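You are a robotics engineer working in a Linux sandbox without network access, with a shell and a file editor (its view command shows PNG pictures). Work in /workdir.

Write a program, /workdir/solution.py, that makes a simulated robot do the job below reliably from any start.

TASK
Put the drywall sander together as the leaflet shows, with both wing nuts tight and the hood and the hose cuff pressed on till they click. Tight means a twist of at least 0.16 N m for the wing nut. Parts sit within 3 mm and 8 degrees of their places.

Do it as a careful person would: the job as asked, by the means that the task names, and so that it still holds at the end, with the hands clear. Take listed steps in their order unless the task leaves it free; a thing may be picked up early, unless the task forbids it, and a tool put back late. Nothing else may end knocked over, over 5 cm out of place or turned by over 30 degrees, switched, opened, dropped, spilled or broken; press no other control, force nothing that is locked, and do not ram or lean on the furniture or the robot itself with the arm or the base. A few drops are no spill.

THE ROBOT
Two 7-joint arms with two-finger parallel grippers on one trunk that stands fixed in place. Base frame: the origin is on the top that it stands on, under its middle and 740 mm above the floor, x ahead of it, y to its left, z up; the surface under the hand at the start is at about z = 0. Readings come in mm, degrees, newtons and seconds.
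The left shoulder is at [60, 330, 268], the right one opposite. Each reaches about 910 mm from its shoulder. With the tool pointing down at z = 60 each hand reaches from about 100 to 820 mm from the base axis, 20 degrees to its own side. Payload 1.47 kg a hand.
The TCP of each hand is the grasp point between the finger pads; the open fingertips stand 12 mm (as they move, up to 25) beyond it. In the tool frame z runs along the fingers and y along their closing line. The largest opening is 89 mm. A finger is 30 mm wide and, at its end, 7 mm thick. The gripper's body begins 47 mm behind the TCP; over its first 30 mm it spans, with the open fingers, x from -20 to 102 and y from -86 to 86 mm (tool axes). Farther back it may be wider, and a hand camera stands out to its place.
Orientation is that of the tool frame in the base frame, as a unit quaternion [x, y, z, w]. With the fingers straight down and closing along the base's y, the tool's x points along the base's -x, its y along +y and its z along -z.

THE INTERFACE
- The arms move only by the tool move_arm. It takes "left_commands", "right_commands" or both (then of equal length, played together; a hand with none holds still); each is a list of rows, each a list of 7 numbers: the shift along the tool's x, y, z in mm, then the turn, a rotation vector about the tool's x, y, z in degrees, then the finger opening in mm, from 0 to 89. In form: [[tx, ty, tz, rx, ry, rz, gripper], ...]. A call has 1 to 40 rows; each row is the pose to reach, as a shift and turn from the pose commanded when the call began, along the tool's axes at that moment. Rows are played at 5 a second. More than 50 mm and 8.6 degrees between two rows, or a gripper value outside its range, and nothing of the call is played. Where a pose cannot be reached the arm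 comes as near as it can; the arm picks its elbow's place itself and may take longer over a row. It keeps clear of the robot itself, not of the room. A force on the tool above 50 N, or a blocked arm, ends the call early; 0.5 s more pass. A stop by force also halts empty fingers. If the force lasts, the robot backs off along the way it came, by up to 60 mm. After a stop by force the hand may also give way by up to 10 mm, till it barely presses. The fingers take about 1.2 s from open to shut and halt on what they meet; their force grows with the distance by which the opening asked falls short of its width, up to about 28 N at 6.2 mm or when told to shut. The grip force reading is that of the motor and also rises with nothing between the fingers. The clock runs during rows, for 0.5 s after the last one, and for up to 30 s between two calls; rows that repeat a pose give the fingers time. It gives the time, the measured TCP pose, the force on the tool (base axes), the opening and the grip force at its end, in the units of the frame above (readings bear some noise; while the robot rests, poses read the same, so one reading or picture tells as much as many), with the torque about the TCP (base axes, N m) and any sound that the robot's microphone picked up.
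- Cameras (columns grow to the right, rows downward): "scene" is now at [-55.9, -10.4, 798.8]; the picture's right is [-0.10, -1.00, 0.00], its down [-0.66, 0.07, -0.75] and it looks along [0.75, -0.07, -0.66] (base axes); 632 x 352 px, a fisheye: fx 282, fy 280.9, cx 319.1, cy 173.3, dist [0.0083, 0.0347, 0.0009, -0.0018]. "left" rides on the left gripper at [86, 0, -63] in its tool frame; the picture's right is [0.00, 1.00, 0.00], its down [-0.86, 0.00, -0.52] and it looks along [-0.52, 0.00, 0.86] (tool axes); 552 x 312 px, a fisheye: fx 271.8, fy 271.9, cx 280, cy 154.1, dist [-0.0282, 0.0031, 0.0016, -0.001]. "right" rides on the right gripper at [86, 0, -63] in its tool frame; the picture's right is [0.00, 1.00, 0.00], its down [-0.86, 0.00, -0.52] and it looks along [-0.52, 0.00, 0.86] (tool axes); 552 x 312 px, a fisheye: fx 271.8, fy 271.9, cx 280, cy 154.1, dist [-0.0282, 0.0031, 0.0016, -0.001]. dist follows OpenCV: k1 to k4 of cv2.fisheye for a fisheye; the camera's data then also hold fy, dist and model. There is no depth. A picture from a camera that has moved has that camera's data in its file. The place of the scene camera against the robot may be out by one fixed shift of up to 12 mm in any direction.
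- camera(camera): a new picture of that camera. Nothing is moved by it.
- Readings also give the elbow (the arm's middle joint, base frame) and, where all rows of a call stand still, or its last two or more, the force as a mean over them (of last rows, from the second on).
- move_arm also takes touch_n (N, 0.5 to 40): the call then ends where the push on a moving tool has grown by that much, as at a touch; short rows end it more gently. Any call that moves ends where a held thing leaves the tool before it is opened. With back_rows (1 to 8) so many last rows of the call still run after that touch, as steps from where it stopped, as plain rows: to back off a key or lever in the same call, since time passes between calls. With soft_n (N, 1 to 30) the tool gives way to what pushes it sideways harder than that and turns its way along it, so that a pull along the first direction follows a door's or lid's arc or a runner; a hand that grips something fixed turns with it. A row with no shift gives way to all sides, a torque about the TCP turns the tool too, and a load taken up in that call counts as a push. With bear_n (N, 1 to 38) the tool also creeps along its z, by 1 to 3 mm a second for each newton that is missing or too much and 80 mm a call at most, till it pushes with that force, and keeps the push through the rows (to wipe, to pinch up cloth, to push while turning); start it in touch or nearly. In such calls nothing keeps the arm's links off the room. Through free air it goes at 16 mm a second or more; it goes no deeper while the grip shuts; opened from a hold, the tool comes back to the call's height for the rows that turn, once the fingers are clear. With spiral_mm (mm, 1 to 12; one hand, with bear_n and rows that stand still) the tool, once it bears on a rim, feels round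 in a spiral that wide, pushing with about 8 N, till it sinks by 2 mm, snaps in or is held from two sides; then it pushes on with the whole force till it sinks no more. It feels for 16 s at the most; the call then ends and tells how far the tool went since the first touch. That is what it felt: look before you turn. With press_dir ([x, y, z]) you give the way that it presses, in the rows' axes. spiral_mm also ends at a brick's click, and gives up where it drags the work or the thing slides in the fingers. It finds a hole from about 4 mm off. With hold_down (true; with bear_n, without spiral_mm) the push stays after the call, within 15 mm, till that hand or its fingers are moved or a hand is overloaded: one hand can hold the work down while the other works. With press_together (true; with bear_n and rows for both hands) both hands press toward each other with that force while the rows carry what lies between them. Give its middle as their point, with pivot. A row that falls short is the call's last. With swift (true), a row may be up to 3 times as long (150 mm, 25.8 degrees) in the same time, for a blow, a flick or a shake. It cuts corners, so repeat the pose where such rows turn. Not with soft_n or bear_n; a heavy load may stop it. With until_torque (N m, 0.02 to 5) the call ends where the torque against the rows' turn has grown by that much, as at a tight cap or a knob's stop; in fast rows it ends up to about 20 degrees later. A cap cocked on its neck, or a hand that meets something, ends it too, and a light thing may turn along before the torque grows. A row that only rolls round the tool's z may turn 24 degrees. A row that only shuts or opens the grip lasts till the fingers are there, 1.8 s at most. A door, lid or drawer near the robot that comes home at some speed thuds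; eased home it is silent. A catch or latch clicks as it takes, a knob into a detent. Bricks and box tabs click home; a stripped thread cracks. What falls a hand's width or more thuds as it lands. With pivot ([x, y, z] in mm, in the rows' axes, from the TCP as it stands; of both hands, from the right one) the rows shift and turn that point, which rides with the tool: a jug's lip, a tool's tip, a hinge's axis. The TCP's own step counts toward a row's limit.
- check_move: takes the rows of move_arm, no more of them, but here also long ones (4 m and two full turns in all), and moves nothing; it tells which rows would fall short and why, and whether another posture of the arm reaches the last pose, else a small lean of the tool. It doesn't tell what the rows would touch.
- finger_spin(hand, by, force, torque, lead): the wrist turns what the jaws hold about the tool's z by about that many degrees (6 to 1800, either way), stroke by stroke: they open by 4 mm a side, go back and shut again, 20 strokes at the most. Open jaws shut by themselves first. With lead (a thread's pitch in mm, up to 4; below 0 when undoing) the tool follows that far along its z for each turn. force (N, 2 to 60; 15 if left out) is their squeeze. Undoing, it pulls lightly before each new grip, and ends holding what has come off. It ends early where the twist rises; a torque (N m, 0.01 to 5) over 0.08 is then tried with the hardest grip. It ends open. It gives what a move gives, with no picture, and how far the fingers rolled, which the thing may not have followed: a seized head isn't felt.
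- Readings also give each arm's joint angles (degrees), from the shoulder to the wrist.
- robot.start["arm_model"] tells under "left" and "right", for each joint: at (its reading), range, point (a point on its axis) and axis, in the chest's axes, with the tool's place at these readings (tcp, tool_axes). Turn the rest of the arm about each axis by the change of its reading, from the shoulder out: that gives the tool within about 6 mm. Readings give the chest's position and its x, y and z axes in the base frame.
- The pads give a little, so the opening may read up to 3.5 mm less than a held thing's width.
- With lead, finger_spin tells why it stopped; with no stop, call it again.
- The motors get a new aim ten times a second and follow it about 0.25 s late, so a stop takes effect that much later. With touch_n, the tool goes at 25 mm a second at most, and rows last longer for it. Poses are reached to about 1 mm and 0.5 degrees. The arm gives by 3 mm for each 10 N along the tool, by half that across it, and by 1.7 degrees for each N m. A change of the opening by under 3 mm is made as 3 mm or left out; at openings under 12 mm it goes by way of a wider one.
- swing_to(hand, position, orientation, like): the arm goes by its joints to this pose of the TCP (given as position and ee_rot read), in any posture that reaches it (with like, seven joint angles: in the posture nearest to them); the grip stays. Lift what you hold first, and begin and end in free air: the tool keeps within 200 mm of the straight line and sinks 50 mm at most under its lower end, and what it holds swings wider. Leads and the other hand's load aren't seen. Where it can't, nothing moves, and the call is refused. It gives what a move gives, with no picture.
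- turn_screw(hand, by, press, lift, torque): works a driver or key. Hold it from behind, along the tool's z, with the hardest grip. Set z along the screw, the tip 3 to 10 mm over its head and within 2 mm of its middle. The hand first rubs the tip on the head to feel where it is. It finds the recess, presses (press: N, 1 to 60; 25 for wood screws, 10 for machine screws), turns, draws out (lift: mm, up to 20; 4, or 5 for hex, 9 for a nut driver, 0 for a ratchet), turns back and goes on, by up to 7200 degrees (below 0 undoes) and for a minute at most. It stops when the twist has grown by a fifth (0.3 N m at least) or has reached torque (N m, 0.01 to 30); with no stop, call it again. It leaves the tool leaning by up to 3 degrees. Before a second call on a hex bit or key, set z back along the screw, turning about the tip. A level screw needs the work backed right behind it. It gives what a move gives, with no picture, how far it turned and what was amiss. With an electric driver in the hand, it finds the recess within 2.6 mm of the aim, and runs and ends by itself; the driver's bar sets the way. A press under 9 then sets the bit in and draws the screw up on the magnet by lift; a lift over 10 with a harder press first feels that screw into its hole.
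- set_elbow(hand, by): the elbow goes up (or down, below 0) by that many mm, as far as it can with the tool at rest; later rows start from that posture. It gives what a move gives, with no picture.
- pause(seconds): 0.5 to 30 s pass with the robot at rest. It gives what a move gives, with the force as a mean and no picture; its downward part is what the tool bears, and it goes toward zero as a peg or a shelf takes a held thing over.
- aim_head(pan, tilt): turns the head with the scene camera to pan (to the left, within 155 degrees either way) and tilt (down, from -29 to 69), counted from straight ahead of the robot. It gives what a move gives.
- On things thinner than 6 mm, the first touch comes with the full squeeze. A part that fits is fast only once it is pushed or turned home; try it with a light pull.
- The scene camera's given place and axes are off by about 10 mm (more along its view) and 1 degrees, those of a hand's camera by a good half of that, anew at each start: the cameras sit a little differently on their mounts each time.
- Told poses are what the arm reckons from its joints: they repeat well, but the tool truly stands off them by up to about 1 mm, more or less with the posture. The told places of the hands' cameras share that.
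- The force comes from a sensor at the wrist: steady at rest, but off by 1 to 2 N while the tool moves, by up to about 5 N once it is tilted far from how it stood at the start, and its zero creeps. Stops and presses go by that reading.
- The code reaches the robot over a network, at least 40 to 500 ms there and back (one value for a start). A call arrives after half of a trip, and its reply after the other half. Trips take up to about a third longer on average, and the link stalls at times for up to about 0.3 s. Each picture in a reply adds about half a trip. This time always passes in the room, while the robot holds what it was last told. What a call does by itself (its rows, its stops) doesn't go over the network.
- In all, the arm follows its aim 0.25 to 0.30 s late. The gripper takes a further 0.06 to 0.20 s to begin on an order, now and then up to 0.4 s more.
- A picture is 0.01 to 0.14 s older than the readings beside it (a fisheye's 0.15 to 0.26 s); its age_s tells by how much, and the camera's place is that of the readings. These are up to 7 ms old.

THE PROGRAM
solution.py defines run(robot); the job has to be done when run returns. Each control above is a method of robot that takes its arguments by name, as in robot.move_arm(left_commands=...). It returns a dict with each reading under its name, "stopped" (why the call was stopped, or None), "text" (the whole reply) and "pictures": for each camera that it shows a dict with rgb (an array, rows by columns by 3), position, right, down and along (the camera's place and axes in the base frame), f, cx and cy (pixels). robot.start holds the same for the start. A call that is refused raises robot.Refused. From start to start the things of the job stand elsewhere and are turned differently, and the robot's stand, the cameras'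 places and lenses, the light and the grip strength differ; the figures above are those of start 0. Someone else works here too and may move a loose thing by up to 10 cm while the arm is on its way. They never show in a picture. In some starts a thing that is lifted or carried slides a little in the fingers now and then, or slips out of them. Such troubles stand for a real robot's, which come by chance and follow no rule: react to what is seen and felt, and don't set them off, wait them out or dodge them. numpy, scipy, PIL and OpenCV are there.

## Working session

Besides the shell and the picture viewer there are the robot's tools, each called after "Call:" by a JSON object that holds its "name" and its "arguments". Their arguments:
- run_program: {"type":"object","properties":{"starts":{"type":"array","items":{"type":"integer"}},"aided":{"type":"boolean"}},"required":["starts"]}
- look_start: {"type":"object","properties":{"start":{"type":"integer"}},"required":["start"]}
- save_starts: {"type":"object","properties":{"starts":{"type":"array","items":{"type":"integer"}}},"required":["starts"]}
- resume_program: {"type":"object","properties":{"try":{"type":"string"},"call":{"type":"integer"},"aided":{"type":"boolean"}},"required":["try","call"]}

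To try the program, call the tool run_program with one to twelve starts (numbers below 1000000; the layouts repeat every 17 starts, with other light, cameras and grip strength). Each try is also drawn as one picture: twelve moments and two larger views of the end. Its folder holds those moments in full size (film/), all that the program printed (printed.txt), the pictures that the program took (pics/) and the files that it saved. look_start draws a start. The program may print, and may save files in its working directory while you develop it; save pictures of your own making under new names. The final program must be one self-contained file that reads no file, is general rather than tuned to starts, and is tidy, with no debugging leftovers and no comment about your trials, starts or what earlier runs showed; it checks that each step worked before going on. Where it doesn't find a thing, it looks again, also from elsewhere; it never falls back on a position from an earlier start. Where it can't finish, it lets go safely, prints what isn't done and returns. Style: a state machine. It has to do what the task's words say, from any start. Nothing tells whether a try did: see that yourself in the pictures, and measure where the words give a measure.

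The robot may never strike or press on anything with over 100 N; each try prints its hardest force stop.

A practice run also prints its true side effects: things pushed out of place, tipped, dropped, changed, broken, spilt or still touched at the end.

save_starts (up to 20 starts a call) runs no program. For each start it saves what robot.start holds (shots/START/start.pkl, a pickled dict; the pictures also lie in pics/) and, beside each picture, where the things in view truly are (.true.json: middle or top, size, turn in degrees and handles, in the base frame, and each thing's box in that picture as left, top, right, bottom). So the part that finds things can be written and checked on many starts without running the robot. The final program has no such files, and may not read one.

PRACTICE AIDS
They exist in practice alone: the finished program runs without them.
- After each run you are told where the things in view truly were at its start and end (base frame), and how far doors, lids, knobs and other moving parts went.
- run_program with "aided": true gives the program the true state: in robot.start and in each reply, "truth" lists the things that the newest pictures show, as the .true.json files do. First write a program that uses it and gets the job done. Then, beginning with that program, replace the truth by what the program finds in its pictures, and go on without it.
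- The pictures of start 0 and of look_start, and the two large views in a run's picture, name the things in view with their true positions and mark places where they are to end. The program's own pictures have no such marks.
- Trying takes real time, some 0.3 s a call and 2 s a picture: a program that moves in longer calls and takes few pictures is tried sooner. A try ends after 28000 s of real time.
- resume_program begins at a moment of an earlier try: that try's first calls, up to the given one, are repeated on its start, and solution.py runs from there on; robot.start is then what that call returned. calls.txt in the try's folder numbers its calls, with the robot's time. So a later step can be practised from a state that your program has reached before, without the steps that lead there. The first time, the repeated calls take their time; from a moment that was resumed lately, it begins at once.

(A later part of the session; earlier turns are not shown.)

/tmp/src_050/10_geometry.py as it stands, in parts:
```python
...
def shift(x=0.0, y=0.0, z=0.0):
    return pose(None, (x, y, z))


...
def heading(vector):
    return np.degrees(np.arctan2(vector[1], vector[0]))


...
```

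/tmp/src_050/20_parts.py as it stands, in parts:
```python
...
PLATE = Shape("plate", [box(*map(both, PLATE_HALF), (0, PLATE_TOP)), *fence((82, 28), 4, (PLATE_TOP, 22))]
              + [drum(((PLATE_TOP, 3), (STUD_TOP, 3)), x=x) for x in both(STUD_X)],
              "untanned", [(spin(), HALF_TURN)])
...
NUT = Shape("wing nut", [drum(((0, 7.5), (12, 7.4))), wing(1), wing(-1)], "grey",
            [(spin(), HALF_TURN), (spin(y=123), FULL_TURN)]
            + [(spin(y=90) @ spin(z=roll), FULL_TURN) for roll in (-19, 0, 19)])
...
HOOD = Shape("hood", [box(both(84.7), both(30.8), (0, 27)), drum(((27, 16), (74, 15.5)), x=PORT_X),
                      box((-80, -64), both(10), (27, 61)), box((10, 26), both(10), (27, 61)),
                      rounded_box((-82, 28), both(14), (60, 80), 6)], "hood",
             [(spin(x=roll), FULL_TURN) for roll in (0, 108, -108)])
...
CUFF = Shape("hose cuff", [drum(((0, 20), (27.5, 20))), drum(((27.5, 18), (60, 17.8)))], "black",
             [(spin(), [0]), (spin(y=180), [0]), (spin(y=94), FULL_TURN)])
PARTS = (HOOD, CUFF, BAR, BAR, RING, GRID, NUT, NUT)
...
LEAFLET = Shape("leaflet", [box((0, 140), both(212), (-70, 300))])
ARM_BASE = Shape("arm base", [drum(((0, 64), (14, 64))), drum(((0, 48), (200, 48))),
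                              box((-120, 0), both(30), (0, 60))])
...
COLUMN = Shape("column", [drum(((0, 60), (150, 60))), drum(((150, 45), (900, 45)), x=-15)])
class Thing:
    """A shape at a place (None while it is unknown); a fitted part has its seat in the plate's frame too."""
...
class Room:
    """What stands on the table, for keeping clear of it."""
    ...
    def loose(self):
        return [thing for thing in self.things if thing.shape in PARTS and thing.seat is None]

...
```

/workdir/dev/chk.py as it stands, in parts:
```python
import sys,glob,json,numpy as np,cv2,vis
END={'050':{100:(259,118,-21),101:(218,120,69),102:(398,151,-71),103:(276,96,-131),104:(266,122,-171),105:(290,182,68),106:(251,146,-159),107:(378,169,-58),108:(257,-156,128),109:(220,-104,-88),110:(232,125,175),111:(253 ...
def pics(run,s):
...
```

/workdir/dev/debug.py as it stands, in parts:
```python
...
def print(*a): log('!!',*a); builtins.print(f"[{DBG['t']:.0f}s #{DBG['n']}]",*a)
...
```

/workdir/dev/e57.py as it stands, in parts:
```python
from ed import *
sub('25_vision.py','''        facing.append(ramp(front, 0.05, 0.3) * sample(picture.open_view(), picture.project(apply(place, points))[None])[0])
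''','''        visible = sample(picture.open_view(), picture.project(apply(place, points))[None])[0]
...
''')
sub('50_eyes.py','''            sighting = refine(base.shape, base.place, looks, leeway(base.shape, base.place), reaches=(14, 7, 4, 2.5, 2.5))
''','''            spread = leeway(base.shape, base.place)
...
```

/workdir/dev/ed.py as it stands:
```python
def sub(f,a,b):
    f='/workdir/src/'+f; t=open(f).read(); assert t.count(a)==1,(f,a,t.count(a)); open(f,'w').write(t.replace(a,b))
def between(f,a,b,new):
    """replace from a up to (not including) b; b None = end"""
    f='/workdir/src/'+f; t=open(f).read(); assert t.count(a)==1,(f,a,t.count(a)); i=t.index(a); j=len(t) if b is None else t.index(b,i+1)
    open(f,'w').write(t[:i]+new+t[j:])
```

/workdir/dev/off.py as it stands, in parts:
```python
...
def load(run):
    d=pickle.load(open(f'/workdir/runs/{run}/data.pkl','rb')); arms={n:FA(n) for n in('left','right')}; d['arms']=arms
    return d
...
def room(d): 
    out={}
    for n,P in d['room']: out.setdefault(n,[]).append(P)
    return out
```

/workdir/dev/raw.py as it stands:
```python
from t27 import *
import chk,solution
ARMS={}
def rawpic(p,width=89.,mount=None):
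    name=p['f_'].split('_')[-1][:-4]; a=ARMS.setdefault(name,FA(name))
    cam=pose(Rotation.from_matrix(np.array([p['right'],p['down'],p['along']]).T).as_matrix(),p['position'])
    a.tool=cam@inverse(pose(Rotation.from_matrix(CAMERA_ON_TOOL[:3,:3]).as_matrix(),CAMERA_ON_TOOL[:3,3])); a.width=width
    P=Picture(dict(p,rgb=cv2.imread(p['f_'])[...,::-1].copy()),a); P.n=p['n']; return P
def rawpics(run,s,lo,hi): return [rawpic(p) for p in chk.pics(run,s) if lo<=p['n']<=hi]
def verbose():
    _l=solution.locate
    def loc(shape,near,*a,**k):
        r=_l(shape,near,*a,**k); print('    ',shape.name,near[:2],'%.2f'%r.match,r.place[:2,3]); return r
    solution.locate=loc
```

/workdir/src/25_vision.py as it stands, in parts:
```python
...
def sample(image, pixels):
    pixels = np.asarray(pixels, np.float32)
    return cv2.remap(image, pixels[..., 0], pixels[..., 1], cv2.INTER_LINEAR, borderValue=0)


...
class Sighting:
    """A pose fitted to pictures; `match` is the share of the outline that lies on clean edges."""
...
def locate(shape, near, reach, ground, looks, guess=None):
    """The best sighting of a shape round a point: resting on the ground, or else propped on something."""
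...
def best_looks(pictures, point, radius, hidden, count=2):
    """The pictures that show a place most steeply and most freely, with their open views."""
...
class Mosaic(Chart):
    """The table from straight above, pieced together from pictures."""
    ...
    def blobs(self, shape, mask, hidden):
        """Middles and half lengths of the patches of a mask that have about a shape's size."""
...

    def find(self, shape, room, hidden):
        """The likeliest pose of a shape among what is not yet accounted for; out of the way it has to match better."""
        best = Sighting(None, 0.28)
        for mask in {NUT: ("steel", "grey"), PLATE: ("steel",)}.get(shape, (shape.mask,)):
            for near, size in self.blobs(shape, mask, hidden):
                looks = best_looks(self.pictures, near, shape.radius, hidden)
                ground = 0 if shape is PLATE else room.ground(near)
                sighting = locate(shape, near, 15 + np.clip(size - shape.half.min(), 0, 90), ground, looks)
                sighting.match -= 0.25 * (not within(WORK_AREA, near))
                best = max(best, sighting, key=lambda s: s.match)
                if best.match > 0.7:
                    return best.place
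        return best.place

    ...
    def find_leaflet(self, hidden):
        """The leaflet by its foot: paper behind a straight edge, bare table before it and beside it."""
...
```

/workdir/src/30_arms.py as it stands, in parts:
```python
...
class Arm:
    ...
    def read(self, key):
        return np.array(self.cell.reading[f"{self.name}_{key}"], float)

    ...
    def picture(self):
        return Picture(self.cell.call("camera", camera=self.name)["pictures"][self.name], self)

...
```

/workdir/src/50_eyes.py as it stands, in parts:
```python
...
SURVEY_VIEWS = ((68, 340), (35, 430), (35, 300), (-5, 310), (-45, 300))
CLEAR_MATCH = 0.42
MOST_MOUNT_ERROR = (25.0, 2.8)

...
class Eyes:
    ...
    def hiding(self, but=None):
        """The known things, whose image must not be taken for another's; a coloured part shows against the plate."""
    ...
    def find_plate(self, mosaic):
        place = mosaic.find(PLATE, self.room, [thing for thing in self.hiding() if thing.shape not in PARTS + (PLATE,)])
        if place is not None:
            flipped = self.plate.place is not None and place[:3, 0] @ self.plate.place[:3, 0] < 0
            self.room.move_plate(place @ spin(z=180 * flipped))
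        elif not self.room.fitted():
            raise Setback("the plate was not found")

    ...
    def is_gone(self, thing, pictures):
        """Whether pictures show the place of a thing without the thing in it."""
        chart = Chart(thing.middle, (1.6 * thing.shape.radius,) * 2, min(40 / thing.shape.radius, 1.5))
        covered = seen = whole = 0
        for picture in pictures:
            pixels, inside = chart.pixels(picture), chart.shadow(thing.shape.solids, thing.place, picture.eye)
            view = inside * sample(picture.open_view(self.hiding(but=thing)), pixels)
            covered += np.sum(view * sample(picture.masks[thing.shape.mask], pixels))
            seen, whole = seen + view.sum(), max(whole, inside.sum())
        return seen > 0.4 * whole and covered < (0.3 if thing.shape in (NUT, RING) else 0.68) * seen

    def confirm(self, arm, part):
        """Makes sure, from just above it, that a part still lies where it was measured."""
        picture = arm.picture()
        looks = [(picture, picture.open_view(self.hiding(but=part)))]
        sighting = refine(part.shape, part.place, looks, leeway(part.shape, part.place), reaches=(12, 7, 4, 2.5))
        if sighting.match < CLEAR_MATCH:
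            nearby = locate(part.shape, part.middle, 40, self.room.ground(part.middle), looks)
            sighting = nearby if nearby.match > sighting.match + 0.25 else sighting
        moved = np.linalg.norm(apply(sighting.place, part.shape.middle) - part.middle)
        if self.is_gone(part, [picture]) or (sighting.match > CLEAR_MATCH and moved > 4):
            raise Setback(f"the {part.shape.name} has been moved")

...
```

```bash
cd /workdir/dev; export OMP_NUM_THREADS=1; grep -B1 "has been moved" ../runs/04[78]_start*/log.txt | grep -A1 "confirm 0.\(92\|57\|93\)" | cut -c1-140; cat > e58.py <<'E'
from ed import *
sub('50_eyes.py','''            covered += np.sum(view * sample(picture.masks[thing.shape.mask], pixels))
''','''            mask = np.maximum(picture.masks[thing.shape.mask], picture.masks["grey"] * (thing.shape in GLOSSY))
            covered += np.sum(view * sample(mask, pixels))
''')
sub('50_eyes.py','''        if self.is_gone(part, [picture]) or (sighting.match > CLEAR_MATCH and moved > 4):
''','''        gone = sighting.match < SURE_MATCH and self.is_gone(part, [picture])
        if gone or (sighting.match > CLEAR_MATCH and moved > 4):
''')
sub('50_eyes.py','''CLEAR_MATCH = 0.42
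''','''CLEAR_MATCH, SURE_MATCH = 0.42, 0.85
GLOSSY = (HOOD, CUFF)
''')
sub('50_eyes.py','''"""Whether pictures show the place of a thing without the thing in it."""''','''"""Whether pictures show the place of a thing without the thing in it; glossy black may look grey."""''')
sub('50_eyes.py','''        place = mosaic.find(PLATE, self.room, [thing for thing in self.hiding() if thing.shape not in PARTS + (PLATE,)])
''','''        """Cameras that are not yet calibrated may disagree, so single pictures are tried as well."""
        hidden = [thing for thing in self.hiding() if thing.shape not in PARTS + (PLATE,)]
        place = mosaic.find(PLATE, self.room, hidden)
        if place is None:
            place = mosaic.find(PLATE, self.room, hidden, singly=True)
''')
between('25_vision.py','''    def find(self, shape, room, hidden):''','''                sighting.match -= ''','''    def find(self, shape, room, hidden, singly=False):
        """The likeliest pose of a shape among what is not yet accounted for; out of the way it has to match better."""
        best = Sighting(None, 0.4 if singly else 0.28)
        for mask in {NUT: ("steel", "grey"), PLATE: ("steel",)}.get(shape, (shape.mask,)):
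            for near, size in self.blobs(shape, mask, hidden):
                looks = best_looks(self.pictures, near, shape.radius, hidden, 4 if singly else 2)
                groups = [[look] for look in looks] if singly else [looks]
                reach, ground = 15 + np.clip(size - shape.half.min(), 0, 90), 0 if shape is PLATE else room.ground(near)
                sighting = max((locate(shape, near, reach, ground, group) for group in groups), key=lambda s: s.match)
''')
E
python3 e58.py; python3 build.py;  awk 'length>120{print FILENAME": "FNR": "length}' ../src/*.py; cat > t43.py <<'E'
from raw import *
for s,lo,hi in ((101,1,48),(101,60,106),(108,1,58),(108,70,113),(104,1,59),(110,1,44)):
    P=rawpics('050',s,lo,hi); M=Mosaic(P); r=Room([(60,330,268),(60,-330,268)]); hid=[t for t in r.things if t.shape in(COLUMN,ARM_BASE)]
    hid.append(Thing(LEAFLET,M.find_leaflet(hid))); t=time.process_time(); T=M.find(PLATE,r,hid,singly=True); print(s,T[:2,3],heading(T[:3,0]),time.process_time()-t,flush=True)
E
cat > t44.py <<'E'
from t27 import *
# is_gone at the logged confirm pictures: in place, and with the belief displaced by 45 mm
for run in ('048_start8','048_start17','048_start26','048_start29','048_start41','048_start49'):
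    d=load(run); L=open(f'/workdir/runs/{run}/log.txt').read(); out=[]
    for n in map(int,re.findall(r'#(\d+)\]\s+confirm',L)):
        i=min(range(len(d['pics'])),key=lambda i:abs(d['pics'][i]['n']-n)); p=d['pics'][i]; name=p['state'][5:]
        if name not in('hood','hose cuff'): continue
        j=job(p['room']); P=pic(d,i,True); part=[t for t in j.room.loose() if t.shape.name==name][0]; here=j.eyes.is_gone(part,[P]); T=part.place; away=[]
        for v in ((45,0),(-45,0),(0,45),(0,-45)): part.place=shift(*v)@T; away.append(int(j.eyes.is_gone(part,[P])))
        out.append(f'{name[-4:]}#{n}:{int(here)}/{sum(away)}')
    print(run,*out,flush=True)
E
python3 t43.py & python3 t44.py; wait
```

```text
../runs/047_start30/log.txt-[1579s c164 #899]   confirm 0.92 [ 0.3 -1.1 -0.1]
../runs/047_start30/log.txt:[1579s c164 #899] !! pick: the hood has been moved
--
../runs/047_start30/log.txt-[1744s c174 #994]   confirm 0.57 [ 1.1  0.1 -0. ]
../runs/047_start30/log.txt:[1744s c174 #994] !! pick: the hose cuff has been moved
--
../runs/048_start8/log.txt-[1340s c163 #708]   confirm 0.93 [ 0.2 -0.  -0.1]
../runs/048_start8/log.txt:[1340s c163 #708] !! pick: the hood has been moved
048_start8 hood#679:0/1 hood#708:0/3 hood#736:0/3 cuff#872:0/3 cuff#899:0/4
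048_start17 hood#551:0/2 hood#578:0/2 hood#767:0/4 cuff#938:0/3 cuff#965:0/4
048_start26 hood#501:0/0 hood#554:0/3 cuff#637:0/4
048_start29 hood#687:0/3 hood#716:0/3 cuff#775:0/4 cuff#820:0/3 cuff#849:0/4
048_start41 hood#845:0/2 cuff#916:0/4 cuff#945:0/4
048_start49 hood#621:0/0 hood#651:0/4 cuff#747:0/4
101 [224.6 116.8] 68.90898717706428 0.41320586000000015
101 [226.  116.6] 68.8034617933015 0.38998259999999974
108 [ 254.2 -160.2] 126.20036005968088 0.3664724699999997
108 [384.3 218.2] 83.64968240553101 0.8465431500000005
104 [273.5 115.7] 10.943622347357179 0.416050460000001
110 [234.5  75. ] 14.0229499797178 0.38952869000000057
```

```bash
cd /workdir/dev; export OMP_NUM_THREADS=1; cat > e59.py <<'E'
from ed import *
sub('25_vision.py','Sighting(None, 0.4 if singly else 0.28)','Sighting(None, 0.7 if singly else 0.28)')
E
python3 e59.py; python3 build.py; sed -i 's/print(s,T\[:2,3\],heading(T\[:3,0\]),/print(s,None if T is None else T[:2,3],/' t43.py; python3 t43.py; diff solution_050.py ../solution.py; cp -r ../src /tmp/src_051
```

```text
101 [224.6 116.8] 0.33935508999999975
101 [226.  116.6] 0.3405760790000003
108 [ 254.2 -160.2] 0.3298379599999999
108 None 0.7052052599999996
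104 [273.5 115.7] 0.3183893799999993
110 [234.5  75. ] 0.31271806999999896
717c717
<     def find(self, shape, room, hidden):
---
>     def find(self, shape, room, hidden, singly=False):
719c719
<         best = Sighting(None, 0.28)
---
>         best = Sighting(None, 0.7 if singly else 0.28)
722,724c722,725
<                 looks = best_looks(self.pictures, near, shape.radius, hidden)
<                 ground = 0 if shape is PLATE else room.ground(near)
<                 sighting = locate(shape, near, 15 + np.clip(size - shape.half.min(), 0, 90), ground, looks)
---
>                 looks = best_looks(self.pictures, near, shape.radius, hidden, 4 if singly else 2)
>                 groups = [[look] for look in looks] if singly else [looks]
>                 reach, ground = 15 + np.clip(size - shape.half.min(), 0, 90), 0 if shape is PLATE else room.ground(near)
>                 sighting = max((locate(shape, near, reach, ground, group) for group in groups), key=lambda s: s.match)
1847c1848,1849
< CLEAR_MATCH = 0.42
---
> CLEAR_MATCH, SURE_MATCH = 0.42, 0.85
> GLOSSY = (HOOD, CUFF)
1928c1930,1934
<         place = mosaic.find(PLATE, self.room, [thing for thing in self.hiding() if thing.shape not in PARTS + (PLATE,)])
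---
>         """Cameras that are not yet calibrated may disagree, so single pictures are tried as well."""
>         hidden = [thing for thing in self.hiding() if thing.shape not in PARTS + (PLATE,)]
>         place = mosaic.find(PLATE, self.room, hidden)
>         if place is None:
>             place = mosaic.find(PLATE, self.room, hidden, singly=True)
1996c2002
<         """Whether pictures show the place of a thing without the thing in it."""
---
>         """Whether pictures show the place of a thing without the thing in it; glossy black may look grey."""
2002c2008,2009
<             covered += np.sum(view * sample(picture.masks[thing.shape.mask], pixels))
---
>             mask = np.maximum(picture.masks[thing.shape.mask], picture.masks["grey"] * (thing.shape in GLOSSY))
>             covered += np.sum(view * sample(mask, pixels))
2015c2022,2023
<         if self.is_gone(part, [picture]) or (sighting.match > CLEAR_MATCH and moved > 4):
---
>         gone = sighting.match < SURE_MATCH and self.is_gone(part, [picture])
>         if gone or (sighting.match > CLEAR_MATCH and moved > 4):
```

Call:
{"name": "run_program", "arguments": {"starts": [112,113,114,115,116,117,118,119,120,121,122,123], "aided": false}}

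```text
start 112: the program ran to its end; ended at 1446 s after 816 calls; force stops 0; side effects: none; picture: runs/051_start112/film.png
truly, at the start (base frame, mm): sander plate middle [277.0, 172.0, 17.0], turned -142.0 degrees; clamp bar middle [341.0, -40.0, 11.0], turned 81.0 degrees; dust grid middle [261.0, 511.0, 17.0], turned -87.0 degrees; clamp bar middle [296.0, -133.0, 11.0], turned -123.0 degrees; suction ring middle [328.0, -215.0, 15.0], turned 25.0 degrees; wing nut middle [178.0, -206.0, 9.0], turned 156.0 degrees; sander hood middle [366.0, 516.0, 46.0], turned -87.0 degrees; wing nut middle [166.0, -133.0, 8.0], turned 133.0 degrees; hose cuff middle [260.0, -210.0, 36.0], turned -90.0 degrees; sander leaflet middle [584.0, 133.0, 133.0], turned -90.0 degrees; sander hood board middle [321.0, 514.0, 6.0], turned -87.0 degrees; sander parts board middle [310.0, -135.0, 6.0], turned -90.0 degrees
truly, at the end (base frame, mm): sander plate middle [276.0, 172.0, 17.0], turned -141.0 degrees; clamp bar middle [183.0, 96.0, 19.0], turned 39.0 degrees; clamp bar middle [370.0, 247.0, 19.0], turned -141.0 degrees; suction ring middle [323.0, 210.0, 51.0], turned 173.0 degrees; wing nut middle [182.0, 97.0, 34.0], turned -87.0 degrees; sander hood middle [276.0, 172.0, 54.0], turned 39.0 degrees; wing nut middle [370.0, 247.0, 34.0], turned 170.0 degrees; hose cuff middle [323.0, 210.0, 92.0], turned -123.0 degrees; orange crew t-shirt middle [142.0, 893.0, 44.0], its own corners (two of the hem, then the upper outer ends) [[48.0, 885.0, 3.0], [153.0, 912.0, 2.0], [62.0, 764.0, 12.0], [74.0, 952.0, 1.0]], the middle of its top edge [252.0, 861.0, 4.0], 12% lying open; sander hood board middle [321.0, 514.0, 6.0], turned -87.0 degrees
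pick: the clamp bar has been moved
restage: the right arm did not arrive: stopped in row 11 (right hand): the held thing left the tool; the commanded pose is now the measured one
fit: the left arm did not arrive: stopped in row 10 (left hand): the held thing left the tool; the commanded pose is now the measured one
the sander is assembled

start 113: the program ran to its end; ended at 1443 s after 821 calls; force stops 0; side effects: none; picture: runs/051_start113/film.png
truly, at the start (base frame, mm): sander plate middle [261.0, 135.0, 17.0], turned -108.0 degrees; clamp bar middle [235.0, -103.0, 11.0], turned 88.0 degrees; dust grid middle [201.0, 468.0, 17.0], turned -92.0 degrees; clamp bar middle [276.0, -193.0, 11.0], turned 107.0 degrees; suction ring middle [284.0, -258.0, 15.0], turned 98.0 degrees; wing nut middle [150.0, -132.0, 13.0], turned 30.0 degrees; sander hood middle [306.0, 465.0, 46.0], turned -92.0 degrees; wing nut middle [199.0, -195.0, 13.0], turned 120.0 degrees; hose cuff middle [152.0, -260.0, 25.0], turned -163.0 degrees; sander leaflet middle [508.0, 193.0, 133.0], turned -90.0 degrees; sander hood board middle [261.0, 466.0, 6.0], turned -92.0 degrees; finishing trowel middle [770.0, -200.0, 174.0], turned -90.0 degrees; sander parts board middle [243.0, -164.0, 6.0], turned -86.0 degrees
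truly, at the end (base frame, mm): sander plate middle [263.0, 132.0, 17.0], turned -106.0 degrees; clamp bar middle [295.0, 249.0, 19.0], turned -107.0 degrees; clamp bar middle [230.0, 16.0, 19.0], turned 74.0 degrees; suction ring middle [246.0, 74.0, 51.0], turned 48.0 degrees; wing nut middle [295.0, 248.0, 34.0], turned 84.0 degrees; sander hood middle [263.0, 132.0, 54.0], turned -106.0 degrees; wing nut middle [230.0, 16.0, 34.0], turned 124.0 degrees; hose cuff middle [247.0, 75.0, 92.0], turned 84.0 degrees; orange crew t-shirt middle [92.0, 893.0, 44.0], its own corners (two of the hem, then the upper outer ends) [[-2.0, 885.0, 3.0], [103.0, 912.0, 2.0], [12.0, 764.0, 12.0], [24.0, 952.0, 1.0]], the middle of its top edge [202.0, 861.0, 4.0], 12% lying open; sander hood board middle [261.0, 466.0, 6.0], turned -92.0 degrees
pick: the fingers did not close rightly on the dust grid
the sander is assembled

start 114: the program ran to its end; ended at 1373 s after 794 calls; force stops 0; side effects: none; picture: runs/051_start114/film.png
truly, at the start (base frame, mm): sander plate middle [295.0, 55.0, 17.0], turned -26.0 degrees; clamp bar middle [430.0, -395.0, 11.0], turned 167.0 degrees; dust grid middle [300.0, 351.0, 17.0], turned -87.0 degrees; clamp bar middle [393.0, -317.0, 11.0], turned -101.0 degrees; suction ring middle [368.0, -399.0, 15.0], turned 65.0 degrees; wing nut middle [312.0, -316.0, 13.0], turned -130.0 degrees; sander hood middle [369.0, 332.0, 32.0], turned -87.0 degrees; wing nut middle [282.0, -258.0, 13.0], turned -26.0 degrees; hose cuff middle [252.0, -372.0, 26.0], turned -137.0 degrees; sander leaflet middle [623.0, -36.0, 133.0], turned -90.0 degrees; sander parts board middle [349.0, -309.0, 6.0], turned -101.0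 degrees; sander hood board middle [366.0, 355.0, 6.0], turned -86.0 degrees
truly, at the end (base frame, mm): sander plate middle [300.0, 52.0, 17.0], turned -25.0 degrees; clamp bar middle [410.0, 1.0, 19.0], turned 154.0 degrees; clamp bar middle [192.0, 104.0, 19.0], turned -25.0 degrees; suction ring middle [355.0, 27.0, 51.0], turned 118.0 degrees; wing nut middle [191.0, 103.0, 34.0], turned -96.0 degrees; sander hood middle [300.0, 52.0, 54.0], turned -25.0 degrees; wing nut middle [410.0, 1.0, 34.0], turned 161.0 degrees; hose cuff middle [355.0, 27.0, 92.0], turned -105.0 degrees; orange crew t-shirt middle [192.0, 743.0, 44.0], its own corners (two of the hem, then the upper outer ends) [[98.0, 735.0, 3.0], [202.0, 762.0, 2.0], [111.0, 614.0, 12.0], [123.0, 802.0, 1.0]], the middle of its top edge [302.0, 711.0, 4.0], 12% lying open
fit: the right arm did not arrive: stopped in row 7 (right hand): the held thing left the tool; the commanded pose is now the measured one
restage: the right arm did not arrive: stopped in row 20 (right hand): the held thing left the tool; the commanded pose is now the measured one
pick: the wing nut slipped out of the fingers
the sander is assembled

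start 115: the program ran to its end; ended at 1719 s after 899 calls; force stops 0; side effects: none; picture: runs/051_start115/film.png
truly, at the start (base frame, mm): sander plate middle [278.0, 184.0, 17.0], turned 123.0 degrees; clamp bar middle [310.0, -60.0, 11.0], turned -87.0 degrees; dust grid middle [211.0, 478.0, 17.0], turned -87.0 degrees; clamp bar middle [314.0, -130.0, 11.0], turned -87.0 degrees; suction ring middle [292.0, -206.0, 15.0], turned -122.0 degrees; wing nut middle [108.0, -136.0, 8.0], turned 35.0 degrees; sander hood middle [316.0, 484.0, 46.0], turned -87.0 degrees; wing nut middle [171.0, -205.0, 13.0], turned 17.0 degrees; hose cuff middle [214.0, -216.0, 26.0], turned -164.0 degrees; sander leaflet middle [528.0, 140.0, 133.0], turned -91.0 degrees; sander hood board middle [271.0, 481.0, 6.0], turned -87.0 degrees; sander parts board middle [269.0, -133.0, 6.0], turned -87.0 degrees; finishing trowel middle [770.0, -200.0, 174.0], turned -90.0 degrees
truly, at the end (base frame, mm): sander plate middle [301.0, 172.0, 17.0], turned 113.0 degrees; clamp bar middle [254.0, 283.0, 19.0], turned -67.0 degrees; clamp bar middle [348.0, 62.0, 19.0], turned -67.0 degrees; suction ring middle [325.0, 118.0, 51.0], turned -116.0 degrees; wing nut middle [348.0, 61.0, 34.0], turned 144.0 degrees; sander hood middle [301.0, 172.0, 54.0], turned -67.0 degrees; wing nut middle [254.0, 283.0, 34.0], turned -58.0 degrees; hose cuff middle [325.0, 117.0, 92.0], turned -82.0 degrees; orange crew t-shirt middle [92.0, 893.0, 44.0], its own corners (two of the hem, then the upper outer ends) [[-2.0, 885.0, 3.0], [103.0, 912.0, 2.0], [12.0, 764.0, 12.0], [24.0, 952.0, 1.0]], the middle of its top edge [202.0, 861.0, 4.0], 12% lying open; sander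 hood board middle [271.0, 481.0, 6.0], turned -87.0 degrees
pick: no clear way for the left arm
pick: no clear way for the left arm
pick: no clear way for the left arm
pick: the hose cuff slipped out of the fingers
pick: no clear way for the left arm
pick: the hose cuff slipped out of the fingers
recover: the left arm did not arrive: stopped in row 1 (left hand): the arm was blocked (arm near the other arm); the commanded pose is now the measured one
choose: no hose cuff was found
the sander is assembled

start 116: the program ran to its end; ended at 1312 s after 708 calls; force stops 0; side effects: none; picture: runs/051_start116/film.png
truly, at the start (base frame, mm): sander plate middle [237.0, 104.0, 17.0], turned -100.0 degrees; clamp bar middle [306.0, -115.0, 11.0], turned -87.0 degrees; dust grid middle [208.0, 454.0, 17.0], turned -95.0 degrees; clamp bar middle [309.0, -185.0, 11.0], turned -87.0 degrees; suction ring middle [290.0, -240.0, 15.0], turned 94.0 degrees; wing nut middle [218.0, -147.0, 13.0], turned 67.0 degrees; sander hood middle [312.0, 445.0, 46.0], turned -95.0 degrees; wing nut middle [180.0, -209.0, 13.0], turned 35.0 degrees; hose cuff middle [193.0, -281.0, 26.0], turned 58.0 degrees; sander leaflet middle [505.0, 84.0, 133.0], turned -89.0 degrees; sander hood board middle [268.0, 449.0, 6.0], turned -95.0 degrees; sander parts board middle [264.0, -187.0, 6.0], turned -87.0 degrees; finishing trowel middle [770.0, -250.0, 174.0], turned -90.0 degrees
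truly, at the end (base frame, mm): sander plate middle [237.0, 101.0, 17.0], turned -102.0 degrees; clamp bar middle [262.0, 219.0, 19.0], turned -102.0 degrees; clamp bar middle [213.0, -18.0, 19.0], turned -102.0 degrees; suction ring middle [224.0, 42.0, 51.0], turned 118.0 degrees; wing nut middle [212.0, -17.0, 34.0], turned 105.0 degrees; sander hood middle [237.0, 101.0, 54.0], turned -102.0 degrees; hose cuff middle [225.0, 43.0, 92.0], turned 76.0 degrees; orange crew t-shirt middle [92.0, 843.0, 44.0], its own corners (two of the hem, then the upper outer ends) [[-2.0, 835.0, 3.0], [102.0, 862.0, 2.0], [11.0, 714.0, 12.0], [23.0, 902.0, 1.0]], the middle of its top edge [202.0, 811.0, 4.0], 12% lying open; sander hood board middle [268.0, 449.0, 6.0], turned -95.0 degrees
the sander is assembled

start 117: the program ran to its end; ended at 1675 s after 1150 calls; force stops 0; side effects: none; picture: runs/051_start117/film.png
truly, at the start (base frame, mm): sander plate middle [245.0, 148.0, 17.0], turned -30.0 degrees; clamp bar middle [371.0, -117.0, 11.0], turned -104.0 degrees; dust grid middle [260.0, 477.0, 17.0], turned -94.0 degrees; clamp bar middle [341.0, -181.0, 11.0], turned -99.0 degrees; suction ring middle [339.0, -257.0, 15.0], turned -99.0 degrees; wing nut middle [234.0, -129.0, 14.0], turned -165.0 degrees; sander hood middle [395.0, 452.0, 32.0], turned 84.0 degrees; wing nut middle [153.0, -200.0, 8.0], turned 107.0 degrees; hose cuff middle [235.0, -240.0, 36.0], turned -99.0 degrees; sander leaflet middle [571.0, 163.0, 133.0], turned -90.0 degrees; sander hood board middle [320.0, 473.0, 6.0], turned -94.0 degrees; sander parts board middle [296.0, -174.0, 6.0], turned -99.0 degrees
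truly, at the end (base frame, mm): sander plate middle [259.0, 120.0, 17.0], turned -22.0 degrees; clamp bar middle [147.0, 165.0, 19.0], turned -22.0 degrees; clamp bar middle [371.0, 75.0, 19.0], turned -22.0 degrees; suction ring middle [315.0, 97.0, 51.0], turned -71.0 degrees; wing nut middle [371.0, 76.0, 34.0], turned -35.0 degrees; sander hood middle [259.0, 120.0, 54.0], turned -22.0 degrees; hose cuff middle [315.0, 98.0, 92.0], turned 89.0 degrees; orange crew t-shirt middle [142.0, 893.0, 44.0], its own corners (two of the hem, then the upper outer ends) [[48.0, 885.0, 3.0], [153.0, 912.0, 2.0], [62.0, 764.0, 12.0], [74.0, 952.0, 1.0]], the middle of its top edge [252.0, 861.0, 4.0], 12% lying open; sander hood board middle [320.0, 473.0, 6.0], turned -94.0 degrees
pick: the wing nut lies askew in the fingers
pick: the wing nut slipped out of the fingers
the sander is assembled

start 118: the program ran to its end; ended at 1555 s after 844 calls; force stops 0; side effects: none; picture: runs/051_start118/film.png
truly, at the start (base frame, mm): sander plate middle [221.0, 121.0, 17.0], turned 68.0 degrees; clamp bar middle [300.0, -120.0, 11.0], turned -88.0 degrees; dust grid middle [208.0, 438.0, 17.0], turned -85.0 degrees; clamp bar middle [302.0, -190.0, 11.0], turned -88.0 degrees; suction ring middle [335.0, -261.0, 15.0], turned 129.0 degrees; wing nut middle [132.0, -266.0, 9.0], turned 131.0 degrees; sander hood middle [312.0, 447.0, 46.0], turned -85.0 degrees; wing nut middle [158.0, -143.0, 13.0], turned 6.0 degrees; hose cuff middle [210.0, -268.0, 36.0], turned -88.0 degrees; sander leaflet middle [505.0, 78.0, 133.0], turned -87.0 degrees; sander hood board middle [267.0, 443.0, 6.0], turned -85.0 degrees; finishing trowel middle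 [770.0, -250.0, 174.0], turned -90.0 degrees; sander parts board middle [257.0, -191.0, 6.0], turned -88.0 degrees
truly, at the end (base frame, mm): sander plate middle [216.0, 126.0, 17.0], turned 66.0 degrees; clamp bar middle [168.0, 15.0, 19.0], turned -114.0 degrees; clamp bar middle [263.0, 237.0, 19.0], turned -113.0 degrees; suction ring middle [193.0, 72.0, 51.0], turned -123.0 degrees; sander hood middle [216.0, 126.0, 54.0], turned -113.0 degrees; wing nut middle [168.0, 16.0, 34.0], turned 155.0 degrees; hose cuff middle [192.0, 71.0, 92.0], turned 172.0 degrees; orange crew t-shirt middle [92.0, 843.0, 44.0], its own corners (two of the hem, then the upper outer ends) [[-2.0, 835.0, 3.0], [103.0, 862.0, 2.0], [12.0, 714.0, 12.0], [23.0, 902.0, 1.0]], the middle of its top edge [202.0, 811.0, 4.0], 12% lying open
the sander is assembled

start 119: the program ran to its end; ended at 1154 s after 677 calls; force stops 0; side effects: none; picture: runs/051_start119/film.png
truly, at the start (base frame, mm): sander plate middle [397.0, 150.0, 17.0], turned -70.0 degrees; clamp bar middle [405.0, -115.0, 11.0], turned -90.0 degrees; dust grid middle [301.0, 474.0, 17.0], turned -92.0 degrees; clamp bar middle [414.0, -167.0, 11.0], turned 72.0 degrees; suction ring middle [424.0, -230.0, 15.0], turned 178.0 degrees; wing nut middle [214.0, -248.0, 8.0], turned 53.0 degrees; sander hood middle [406.0, 471.0, 46.0], turned -92.0 degrees; wing nut middle [269.0, -168.0, 13.0], turned 95.0 degrees; hose cuff middle [281.0, -261.0, 26.0], turned 77.0 degrees; sander leaflet middle [608.0, 202.0, 133.0], turned -88.0 degrees; sander hood board middle [361.0, 472.0, 6.0], turned -92.0 degrees; sander parts board middle [360.0, -185.0, 6.0], turned -90.0 degrees
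truly, at the end (base frame, mm): sander plate middle [397.0, 149.0, 17.0], turned -69.0 degrees; clamp bar middle [439.0, 36.0, 19.0], turned -69.0 degrees; clamp bar middle [355.0, 262.0, 19.0], turned 111.0 degrees; suction ring middle [418.0, 94.0, 51.0], turned -178.0 degrees; wing nut middle [440.0, 37.0, 34.0], turned 160.0 degrees; sander hood middle [397.0, 149.0, 54.0], turned -69.0 degrees; wing nut middle [354.0, 262.0, 34.0], turned 179.0 degrees; hose cuff middle [418.0, 93.0, 92.0], turned 167.0 degrees; orange crew t-shirt middle [192.0, 843.0, 44.0], its own corners (two of the hem, then the upper outer ends) [[98.0, 835.0, 3.0], [202.0, 862.0, 2.0], [111.0, 714.0, 12.0], [123.0, 902.0, 1.0]], the middle of its top edge [302.0, 811.0, 4.0], 12% lying open
the sander is assembled

start 120: the program ran to its end; ended at 1703 s after 929 calls; force stops 0; side effects: none; picture: runs/051_start120/film.png
truly, at the start (base frame, mm): sander plate middle [276.0, 95.0, 17.0], turned -132.0 degrees; clamp bar middle [351.0, -158.0, 11.0], turned -89.0 degrees; dust grid middle [254.0, 382.0, 17.0], turned -85.0 degrees; clamp bar middle [353.0, -228.0, 11.0], turned -89.0 degrees; suction ring middle [402.0, -292.0, 15.0], turned 82.0 degrees; wing nut middle [147.0, -211.0, 8.0], turned -49.0 degrees; sander hood middle [358.0, 391.0, 46.0], turned -85.0 degrees; wing nut middle [206.0, -276.0, 13.0], turned -85.0 degrees; hose cuff middle [277.0, -320.0, 26.0], turned 20.0 degrees; sander leaflet middle [569.0, 93.0, 133.0], turned -87.0 degrees; sander parts board middle [308.0, -229.0, 6.0], turned -89.0 degrees; sander hood board middle [313.0, 387.0, 6.0], turned -85.0 degrees
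truly, at the end (base frame, mm): sander plate middle [276.0, 92.0, 17.0], turned -132.0 degrees; clamp bar middle [195.0, 2.0, 19.0], turned 48.0 degrees; clamp bar middle [356.0, 181.0, 19.0], turned -132.0 degrees; suction ring middle [235.0, 47.0, 51.0], turned 90.0 degrees; wing nut middle [357.0, 182.0, 34.0], turned 156.0 degrees; sander hood middle [276.0, 92.0, 54.0], turned -132.0 degrees; wing nut middle [195.0, 3.0, 34.0], turned 131.0 degrees; hose cuff middle [236.0, 48.0, 92.0], turned -48.0 degrees; orange crew t-shirt middle [142.0, 793.0, 44.0], its own corners (two of the hem, then the upper outer ends) [[48.0, 785.0, 3.0], [153.0, 812.0, 2.0], [62.0, 664.0, 12.0], [73.0, 852.0, 1.0]], the middle of its top edge [252.0, 761.0, 4.0], 12% lying open
pick: the clamp bar has been moved
measure: the left arm did not arrive: it fell short
pick: no clear way for the left arm
pick: the wing nut lies askew in the fingers
pick: the left arm has no posture for that pose
pick: no clear way for the left arm
pick: no clear way for the left arm
pick: the wing nut lies askew in the fingers
fit: the right arm did not arrive: stopped in row 8 (right hand): the held thing left the tool; the commanded pose is now the measured one
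choose: no hose cuff was found
the sander is assembled

start 121: the program ran to its end; ended at 1910 s after 1039 calls; force stops 0; side effects: none; picture: runs/051_start121/film.png
truly, at the start (base frame, mm): sander plate middle [271.0, 117.0, 17.0], turned -170.0 degrees; clamp bar middle [361.0, -193.0, 11.0], turned 175.0 degrees; dust grid middle [258.0, 317.0, 17.0], turned -111.0 degrees; clamp bar middle [351.0, -267.0, 11.0], turned -86.0 degrees; suction ring middle [280.0, -207.0, 15.0], turned -134.0 degrees; wing nut middle [177.0, -320.0, 8.0], turned -118.0 degrees; sander hood middle [357.0, 361.0, 46.0], turned -86.0 degrees; wing nut middle [216.0, -283.0, 14.0], turned -162.0 degrees; hose cuff middle [248.0, -357.0, 26.0], turned 18.0 degrees; sander hood board middle [313.0, 358.0, 6.0], turned -86.0 degrees; sander leaflet middle [582.0, 30.0, 133.0], turned -89.0 degrees; sander parts board middle [306.0, -270.0, 6.0], turned -86.0 degrees
truly, at the end (base frame, mm): sander plate middle [272.0, 121.0, 17.0], turned -170.0 degrees; clamp bar middle [391.0, 143.0, 19.0], turned 10.0 degrees; clamp bar middle [154.0, 99.0, 19.0], turned 10.0 degrees; sander hood middle [272.0, 121.0, 54.0], turned 10.0 degrees; hose cuff middle [331.0, 132.0, 92.0], turned -53.0 degrees; orange crew t-shirt middle [142.0, 793.0, 44.0], its own corners (two of the hem, then the upper outer ends) [[48.0, 785.0, 3.0], [152.0, 812.0, 2.0], [61.0, 664.0, 12.0], [73.0, 852.0, 1.0]], the middle of its top edge [252.0, 761.0, 4.0], 12% lying open
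pick: no clear way for the right arm
fit: the right arm did not arrive: stopped in row 14 (right hand): the held thing left the tool; the commanded pose is now the measured one
the sander is assembled

start 122: the program ran to its end; ended at 1518 s after 849 calls; force stops 0; side effects: none; picture: runs/051_start122/film.png
truly, at the start (base frame, mm): sander plate middle [292.0, 183.0, 17.0], turned 69.0 degrees; clamp bar middle [297.0, -78.0, 11.0], turned -87.0 degrees; dust grid middle [200.0, 475.0, 17.0], turned -90.0 degrees; clamp bar middle [301.0, -148.0, 11.0], turned -87.0 degrees; suction ring middle [270.0, -212.0, 15.0], turned -109.0 degrees; wing nut middle [121.0, -211.0, 8.0], turned -145.0 degrees; sander hood middle [316.0, 441.0, 32.0], turned 88.0 degrees; wing nut middle [195.0, -118.0, 14.0], turned -149.0 degrees; hose cuff middle [209.0, -227.0, 36.0], turned -87.0 degrees; sander leaflet middle [515.0, 114.0, 133.0], turned -85.0 degrees; sander hood board middle [260.0, 475.0, 6.0], turned -90.0 degrees; sander parts board middle [256.0, -150.0, 6.0], turned -87.0 degrees; finishing trowel middle [770.0, -200.0, 174.0], turned -90.0 degrees
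truly, at the end (base frame, mm): sander plate middle [296.0, 183.0, 17.0], turned 69.0 degrees; clamp bar middle [252.0, 70.0, 19.0], turned -111.0 degrees; clamp bar middle [339.0, 294.0, 19.0], turned 68.0 degrees; suction ring middle [274.0, 127.0, 51.0], turned -65.0 degrees; wing nut middle [339.0, 295.0, 34.0], turned 159.0 degrees; sander hood middle [296.0, 183.0, 54.0], turned -111.0 degrees; wing nut middle [253.0, 70.0, 34.0], turned 116.0 degrees; hose cuff middle [274.0, 127.0, 92.0], turned 105.0 degrees; orange crew t-shirt middle [92.0, 893.0, 44.0], its own corners (two of the hem, then the upper outer ends) [[-2.0, 885.0, 3.0], [103.0, 912.0, 2.0], [12.0, 764.0, 12.0], [24.0, 952.0, 1.0]], the middle of its top edge [202.0, 861.0, 4.0], 12% lying open; sander hood board middle [260.0, 475.0, 6.0], turned -90.0 degrees
pick: the fingers did not close rightly on the dust grid
fit: the left arm did not arrive: stopped in row 1 (left hand): the held thing left the tool; the commanded pose is now the measured one
the sander is assembled

start 123: the program ran to its end; ended at 4322 s after 2839 calls; force stops 0; side effects: none; picture: runs/051_start123/film.png
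truly, at the start (base frame, mm): sander plate middle [253.0, 145.0, 17.0], turned -160.0 degrees; clamp bar middle [315.0, -75.0, 11.0], turned -85.0 degrees; dust grid middle [258.0, 465.0, 17.0], turned -87.0 degrees; clamp bar middle [389.0, -80.0, 11.0], turned -180.0 degrees; suction ring middle [325.0, -197.0, 15.0], turned -131.0 degrees; wing nut middle [156.0, -150.0, 8.0], turned -52.0 degrees; sander hood middle [363.0, 471.0, 46.0], turned -87.0 degrees; wing nut middle [228.0, -94.0, 13.0], turned 27.0 degrees; hose cuff middle [257.0, -183.0, 26.0], turned 42.0 degrees; sander leaflet middle [571.0, 105.0, 133.0], turned -92.0 degrees; sander hood board middle [318.0, 468.0, 6.0], turned -87.0 degrees; sander parts board middle [310.0, -135.0, 6.0], turned -90.0 degrees; finishing trowel middle [820.0, -200.0, 174.0], turned -90.0 degrees
truly, at the end (base frame, mm): sander plate middle [296.0, 75.0, 17.0], turned 0.0 degrees; clamp bar middle [175.0, 76.0, 19.0], turned 0.0 degrees; clamp bar middle [416.0, 74.0, 19.0], turned -1.0 degrees; suction ring middle [330.0, -195.0, 15.0], turned -132.0 degrees; wing nut middle [417.0, 75.0, 34.0], turned 71.0 degrees; sander hood middle [296.0, 75.0, 54.0], turned 180.0 degrees; wing nut middle [176.0, 75.0, 34.0], turned 55.0 degrees; hose cuff middle [245.0, -200.0, 26.0], turned 47.0 degrees; orange crew t-shirt middle [142.0, 893.0, 44.0], its own corners (two of the hem, then the upper outer ends) [[48.0, 885.0, 3.0], [152.0, 912.0, 2.0], [61.0, 764.0, 12.0], [73.0, 952.0, 1.0]], the middle of its top edge [252.0, 861.0, 4.0], 12% lying open
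pick: the wing nut slipped out of the fingers
pick: the dust grid slipped out of the fingers
fit: the hood sticks on its way in
pick: the hood has been moved
fit: the hood found no way in
fit: the seat for the hood is not where it was seen
fit: the hood found no way in
pick: the hood has been moved
fit: the seat for the hood is not where it was seen
fit: the hood found no way in
fit: the seat for the hood is not where it was seen
fit: the hood found no way in
fit: the seat for the hood is not where it was seen
fit: the hood found no way in
fit: the seat for the hood is not where it was seen
fit: the hood sticks on its way in
pick: the hood has been moved
not done: hood, suction ring, hose cuff
```

```bash
cd /workdir/dev; export OMP_NUM_THREADS=1; cmp ../solution.py ../runs/051_start112/solution.py && echo same; cp ../solution.py solution_051.py; python3 - <<'E'
t=open('chk.py').read()
t=t.replace("111:(253,82,-112)}}","111:(253,82,-112)},'051':{112:(276,172,-141),113:(263,132,-106),114:(300,52,-25),115:(301,172,113),116:(237,101,-102),117:(259,120,-22),118:(216,126,66),119:(397,149,-69),120:(276,92,-132),121:(272,121,-170),122:(296,183,69),123:(296,75,0)}}")
open('chk.py','w').write(t)
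E
python3 chk.py 051 112 113 114 115 116 117; cp ../pics/a.png ../pics/chk3.png; python3 chk.py 051 118 119 120 121 122; cp ../pics/a.png ../pics/chk4.png; ls ../runs/051_start123/pics/*.png | sed 's/.*\///; s/.png//; s/_left/l/; s/_right/r/' | sort -n | tr '\n' ' '
```

```text
same
000_scene 000l 000r 009r 012r 016r 019r 023r 034l 038l 041l 045l 048l 056l 059l 063l 066l 084r 087r 091r 094r 101r 106r 111r 121r 129r 149r 152r 158r 162r 166r 203l 206l 211l 226l 229l 234l 243l 246l 260r 263r 267r 293r 296r 299r 308r 312r 420l 423l 428l 452l 455l 467r 482r 485r 488r 492r 596l 602l 606l 620l 623l 626l 629l 633l 648l 651l 662r 665r 668r 671r 675r 696l 703l 706l 709l 713l 763r 772r 775r 782r 789r 792r 795r 798r 801r 804r 807r 822l 825l 828l 831l 837l 847r 850r 854r 859r 862r 865r 868r 873r 1048r 1051r 1054r 1057r 1060r 1071l 1074l 1077l 1080l 1083l 1091l 1094l 1100l 1108l 1113l 1145r 1148r 1154r 1157r 1160r 1163r 1166r 1169r 1172r 1185l 1188l 1191l 1197l 1200l 1209r 1212r 1216r 1400l 1403l 1407l 1410l 1427r 1430r 1434r 1437r 1440r 1454l 1457l 1460l 1463l 1466l 1469l 1472l 1477l 1490r 1493r 1496r 1499r 1502r 1517l 1520l 1523l 1526l 1530l 1533l 1536l 1542l 1550l 1554l 1586r 1589r 1595r 1598r 1601r 1604r 1608r 1611r 1614r 1641l 1644l 1647l 1650l 1653l 1665r 1668r 1672r 1855l 1863l 1877l 1880l 1894r 1897r 1900r 1906r 1912r 1926l 1929l 1932l 1935l 1938l 1944l 1947l 1952l 1982r 1985r 1988r 1991r 1994r 2006l 2009l 2013l 2016l 2019l 2030r 2033r 2036r 2039r 2043r 2225l 2228l 2232l 2236l 2256r 2259r 2262r 2265r 2268r 2281l 2284l 2287l 2290l 2293l 2300l 2303l 2308l 2338r 2341r 2347r 2350r 2353r 2356r 2359r 2362r 2365r 2383l 2386l 2389l 2392l 2395l 2408r 2411r 2416r 2589r 2592r 2595r 2598r 2601r 2607l 2613l 2616l 2619l 2622l 2629l 2633l 2639l 2647l 2651l 2682r 2685r 2691r 2694r 2697r 2700r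 2703r 2706r 2709r 2725l 2728l 2731l 2734l 2737l 2748r 2751r 2755r 2830l 2838l 2846l 2849l 2865r 2868r 2871r 2874r 2877r 2893l 2896l 2899l 2902l 2905l 2908l 2911l 2915l 
```

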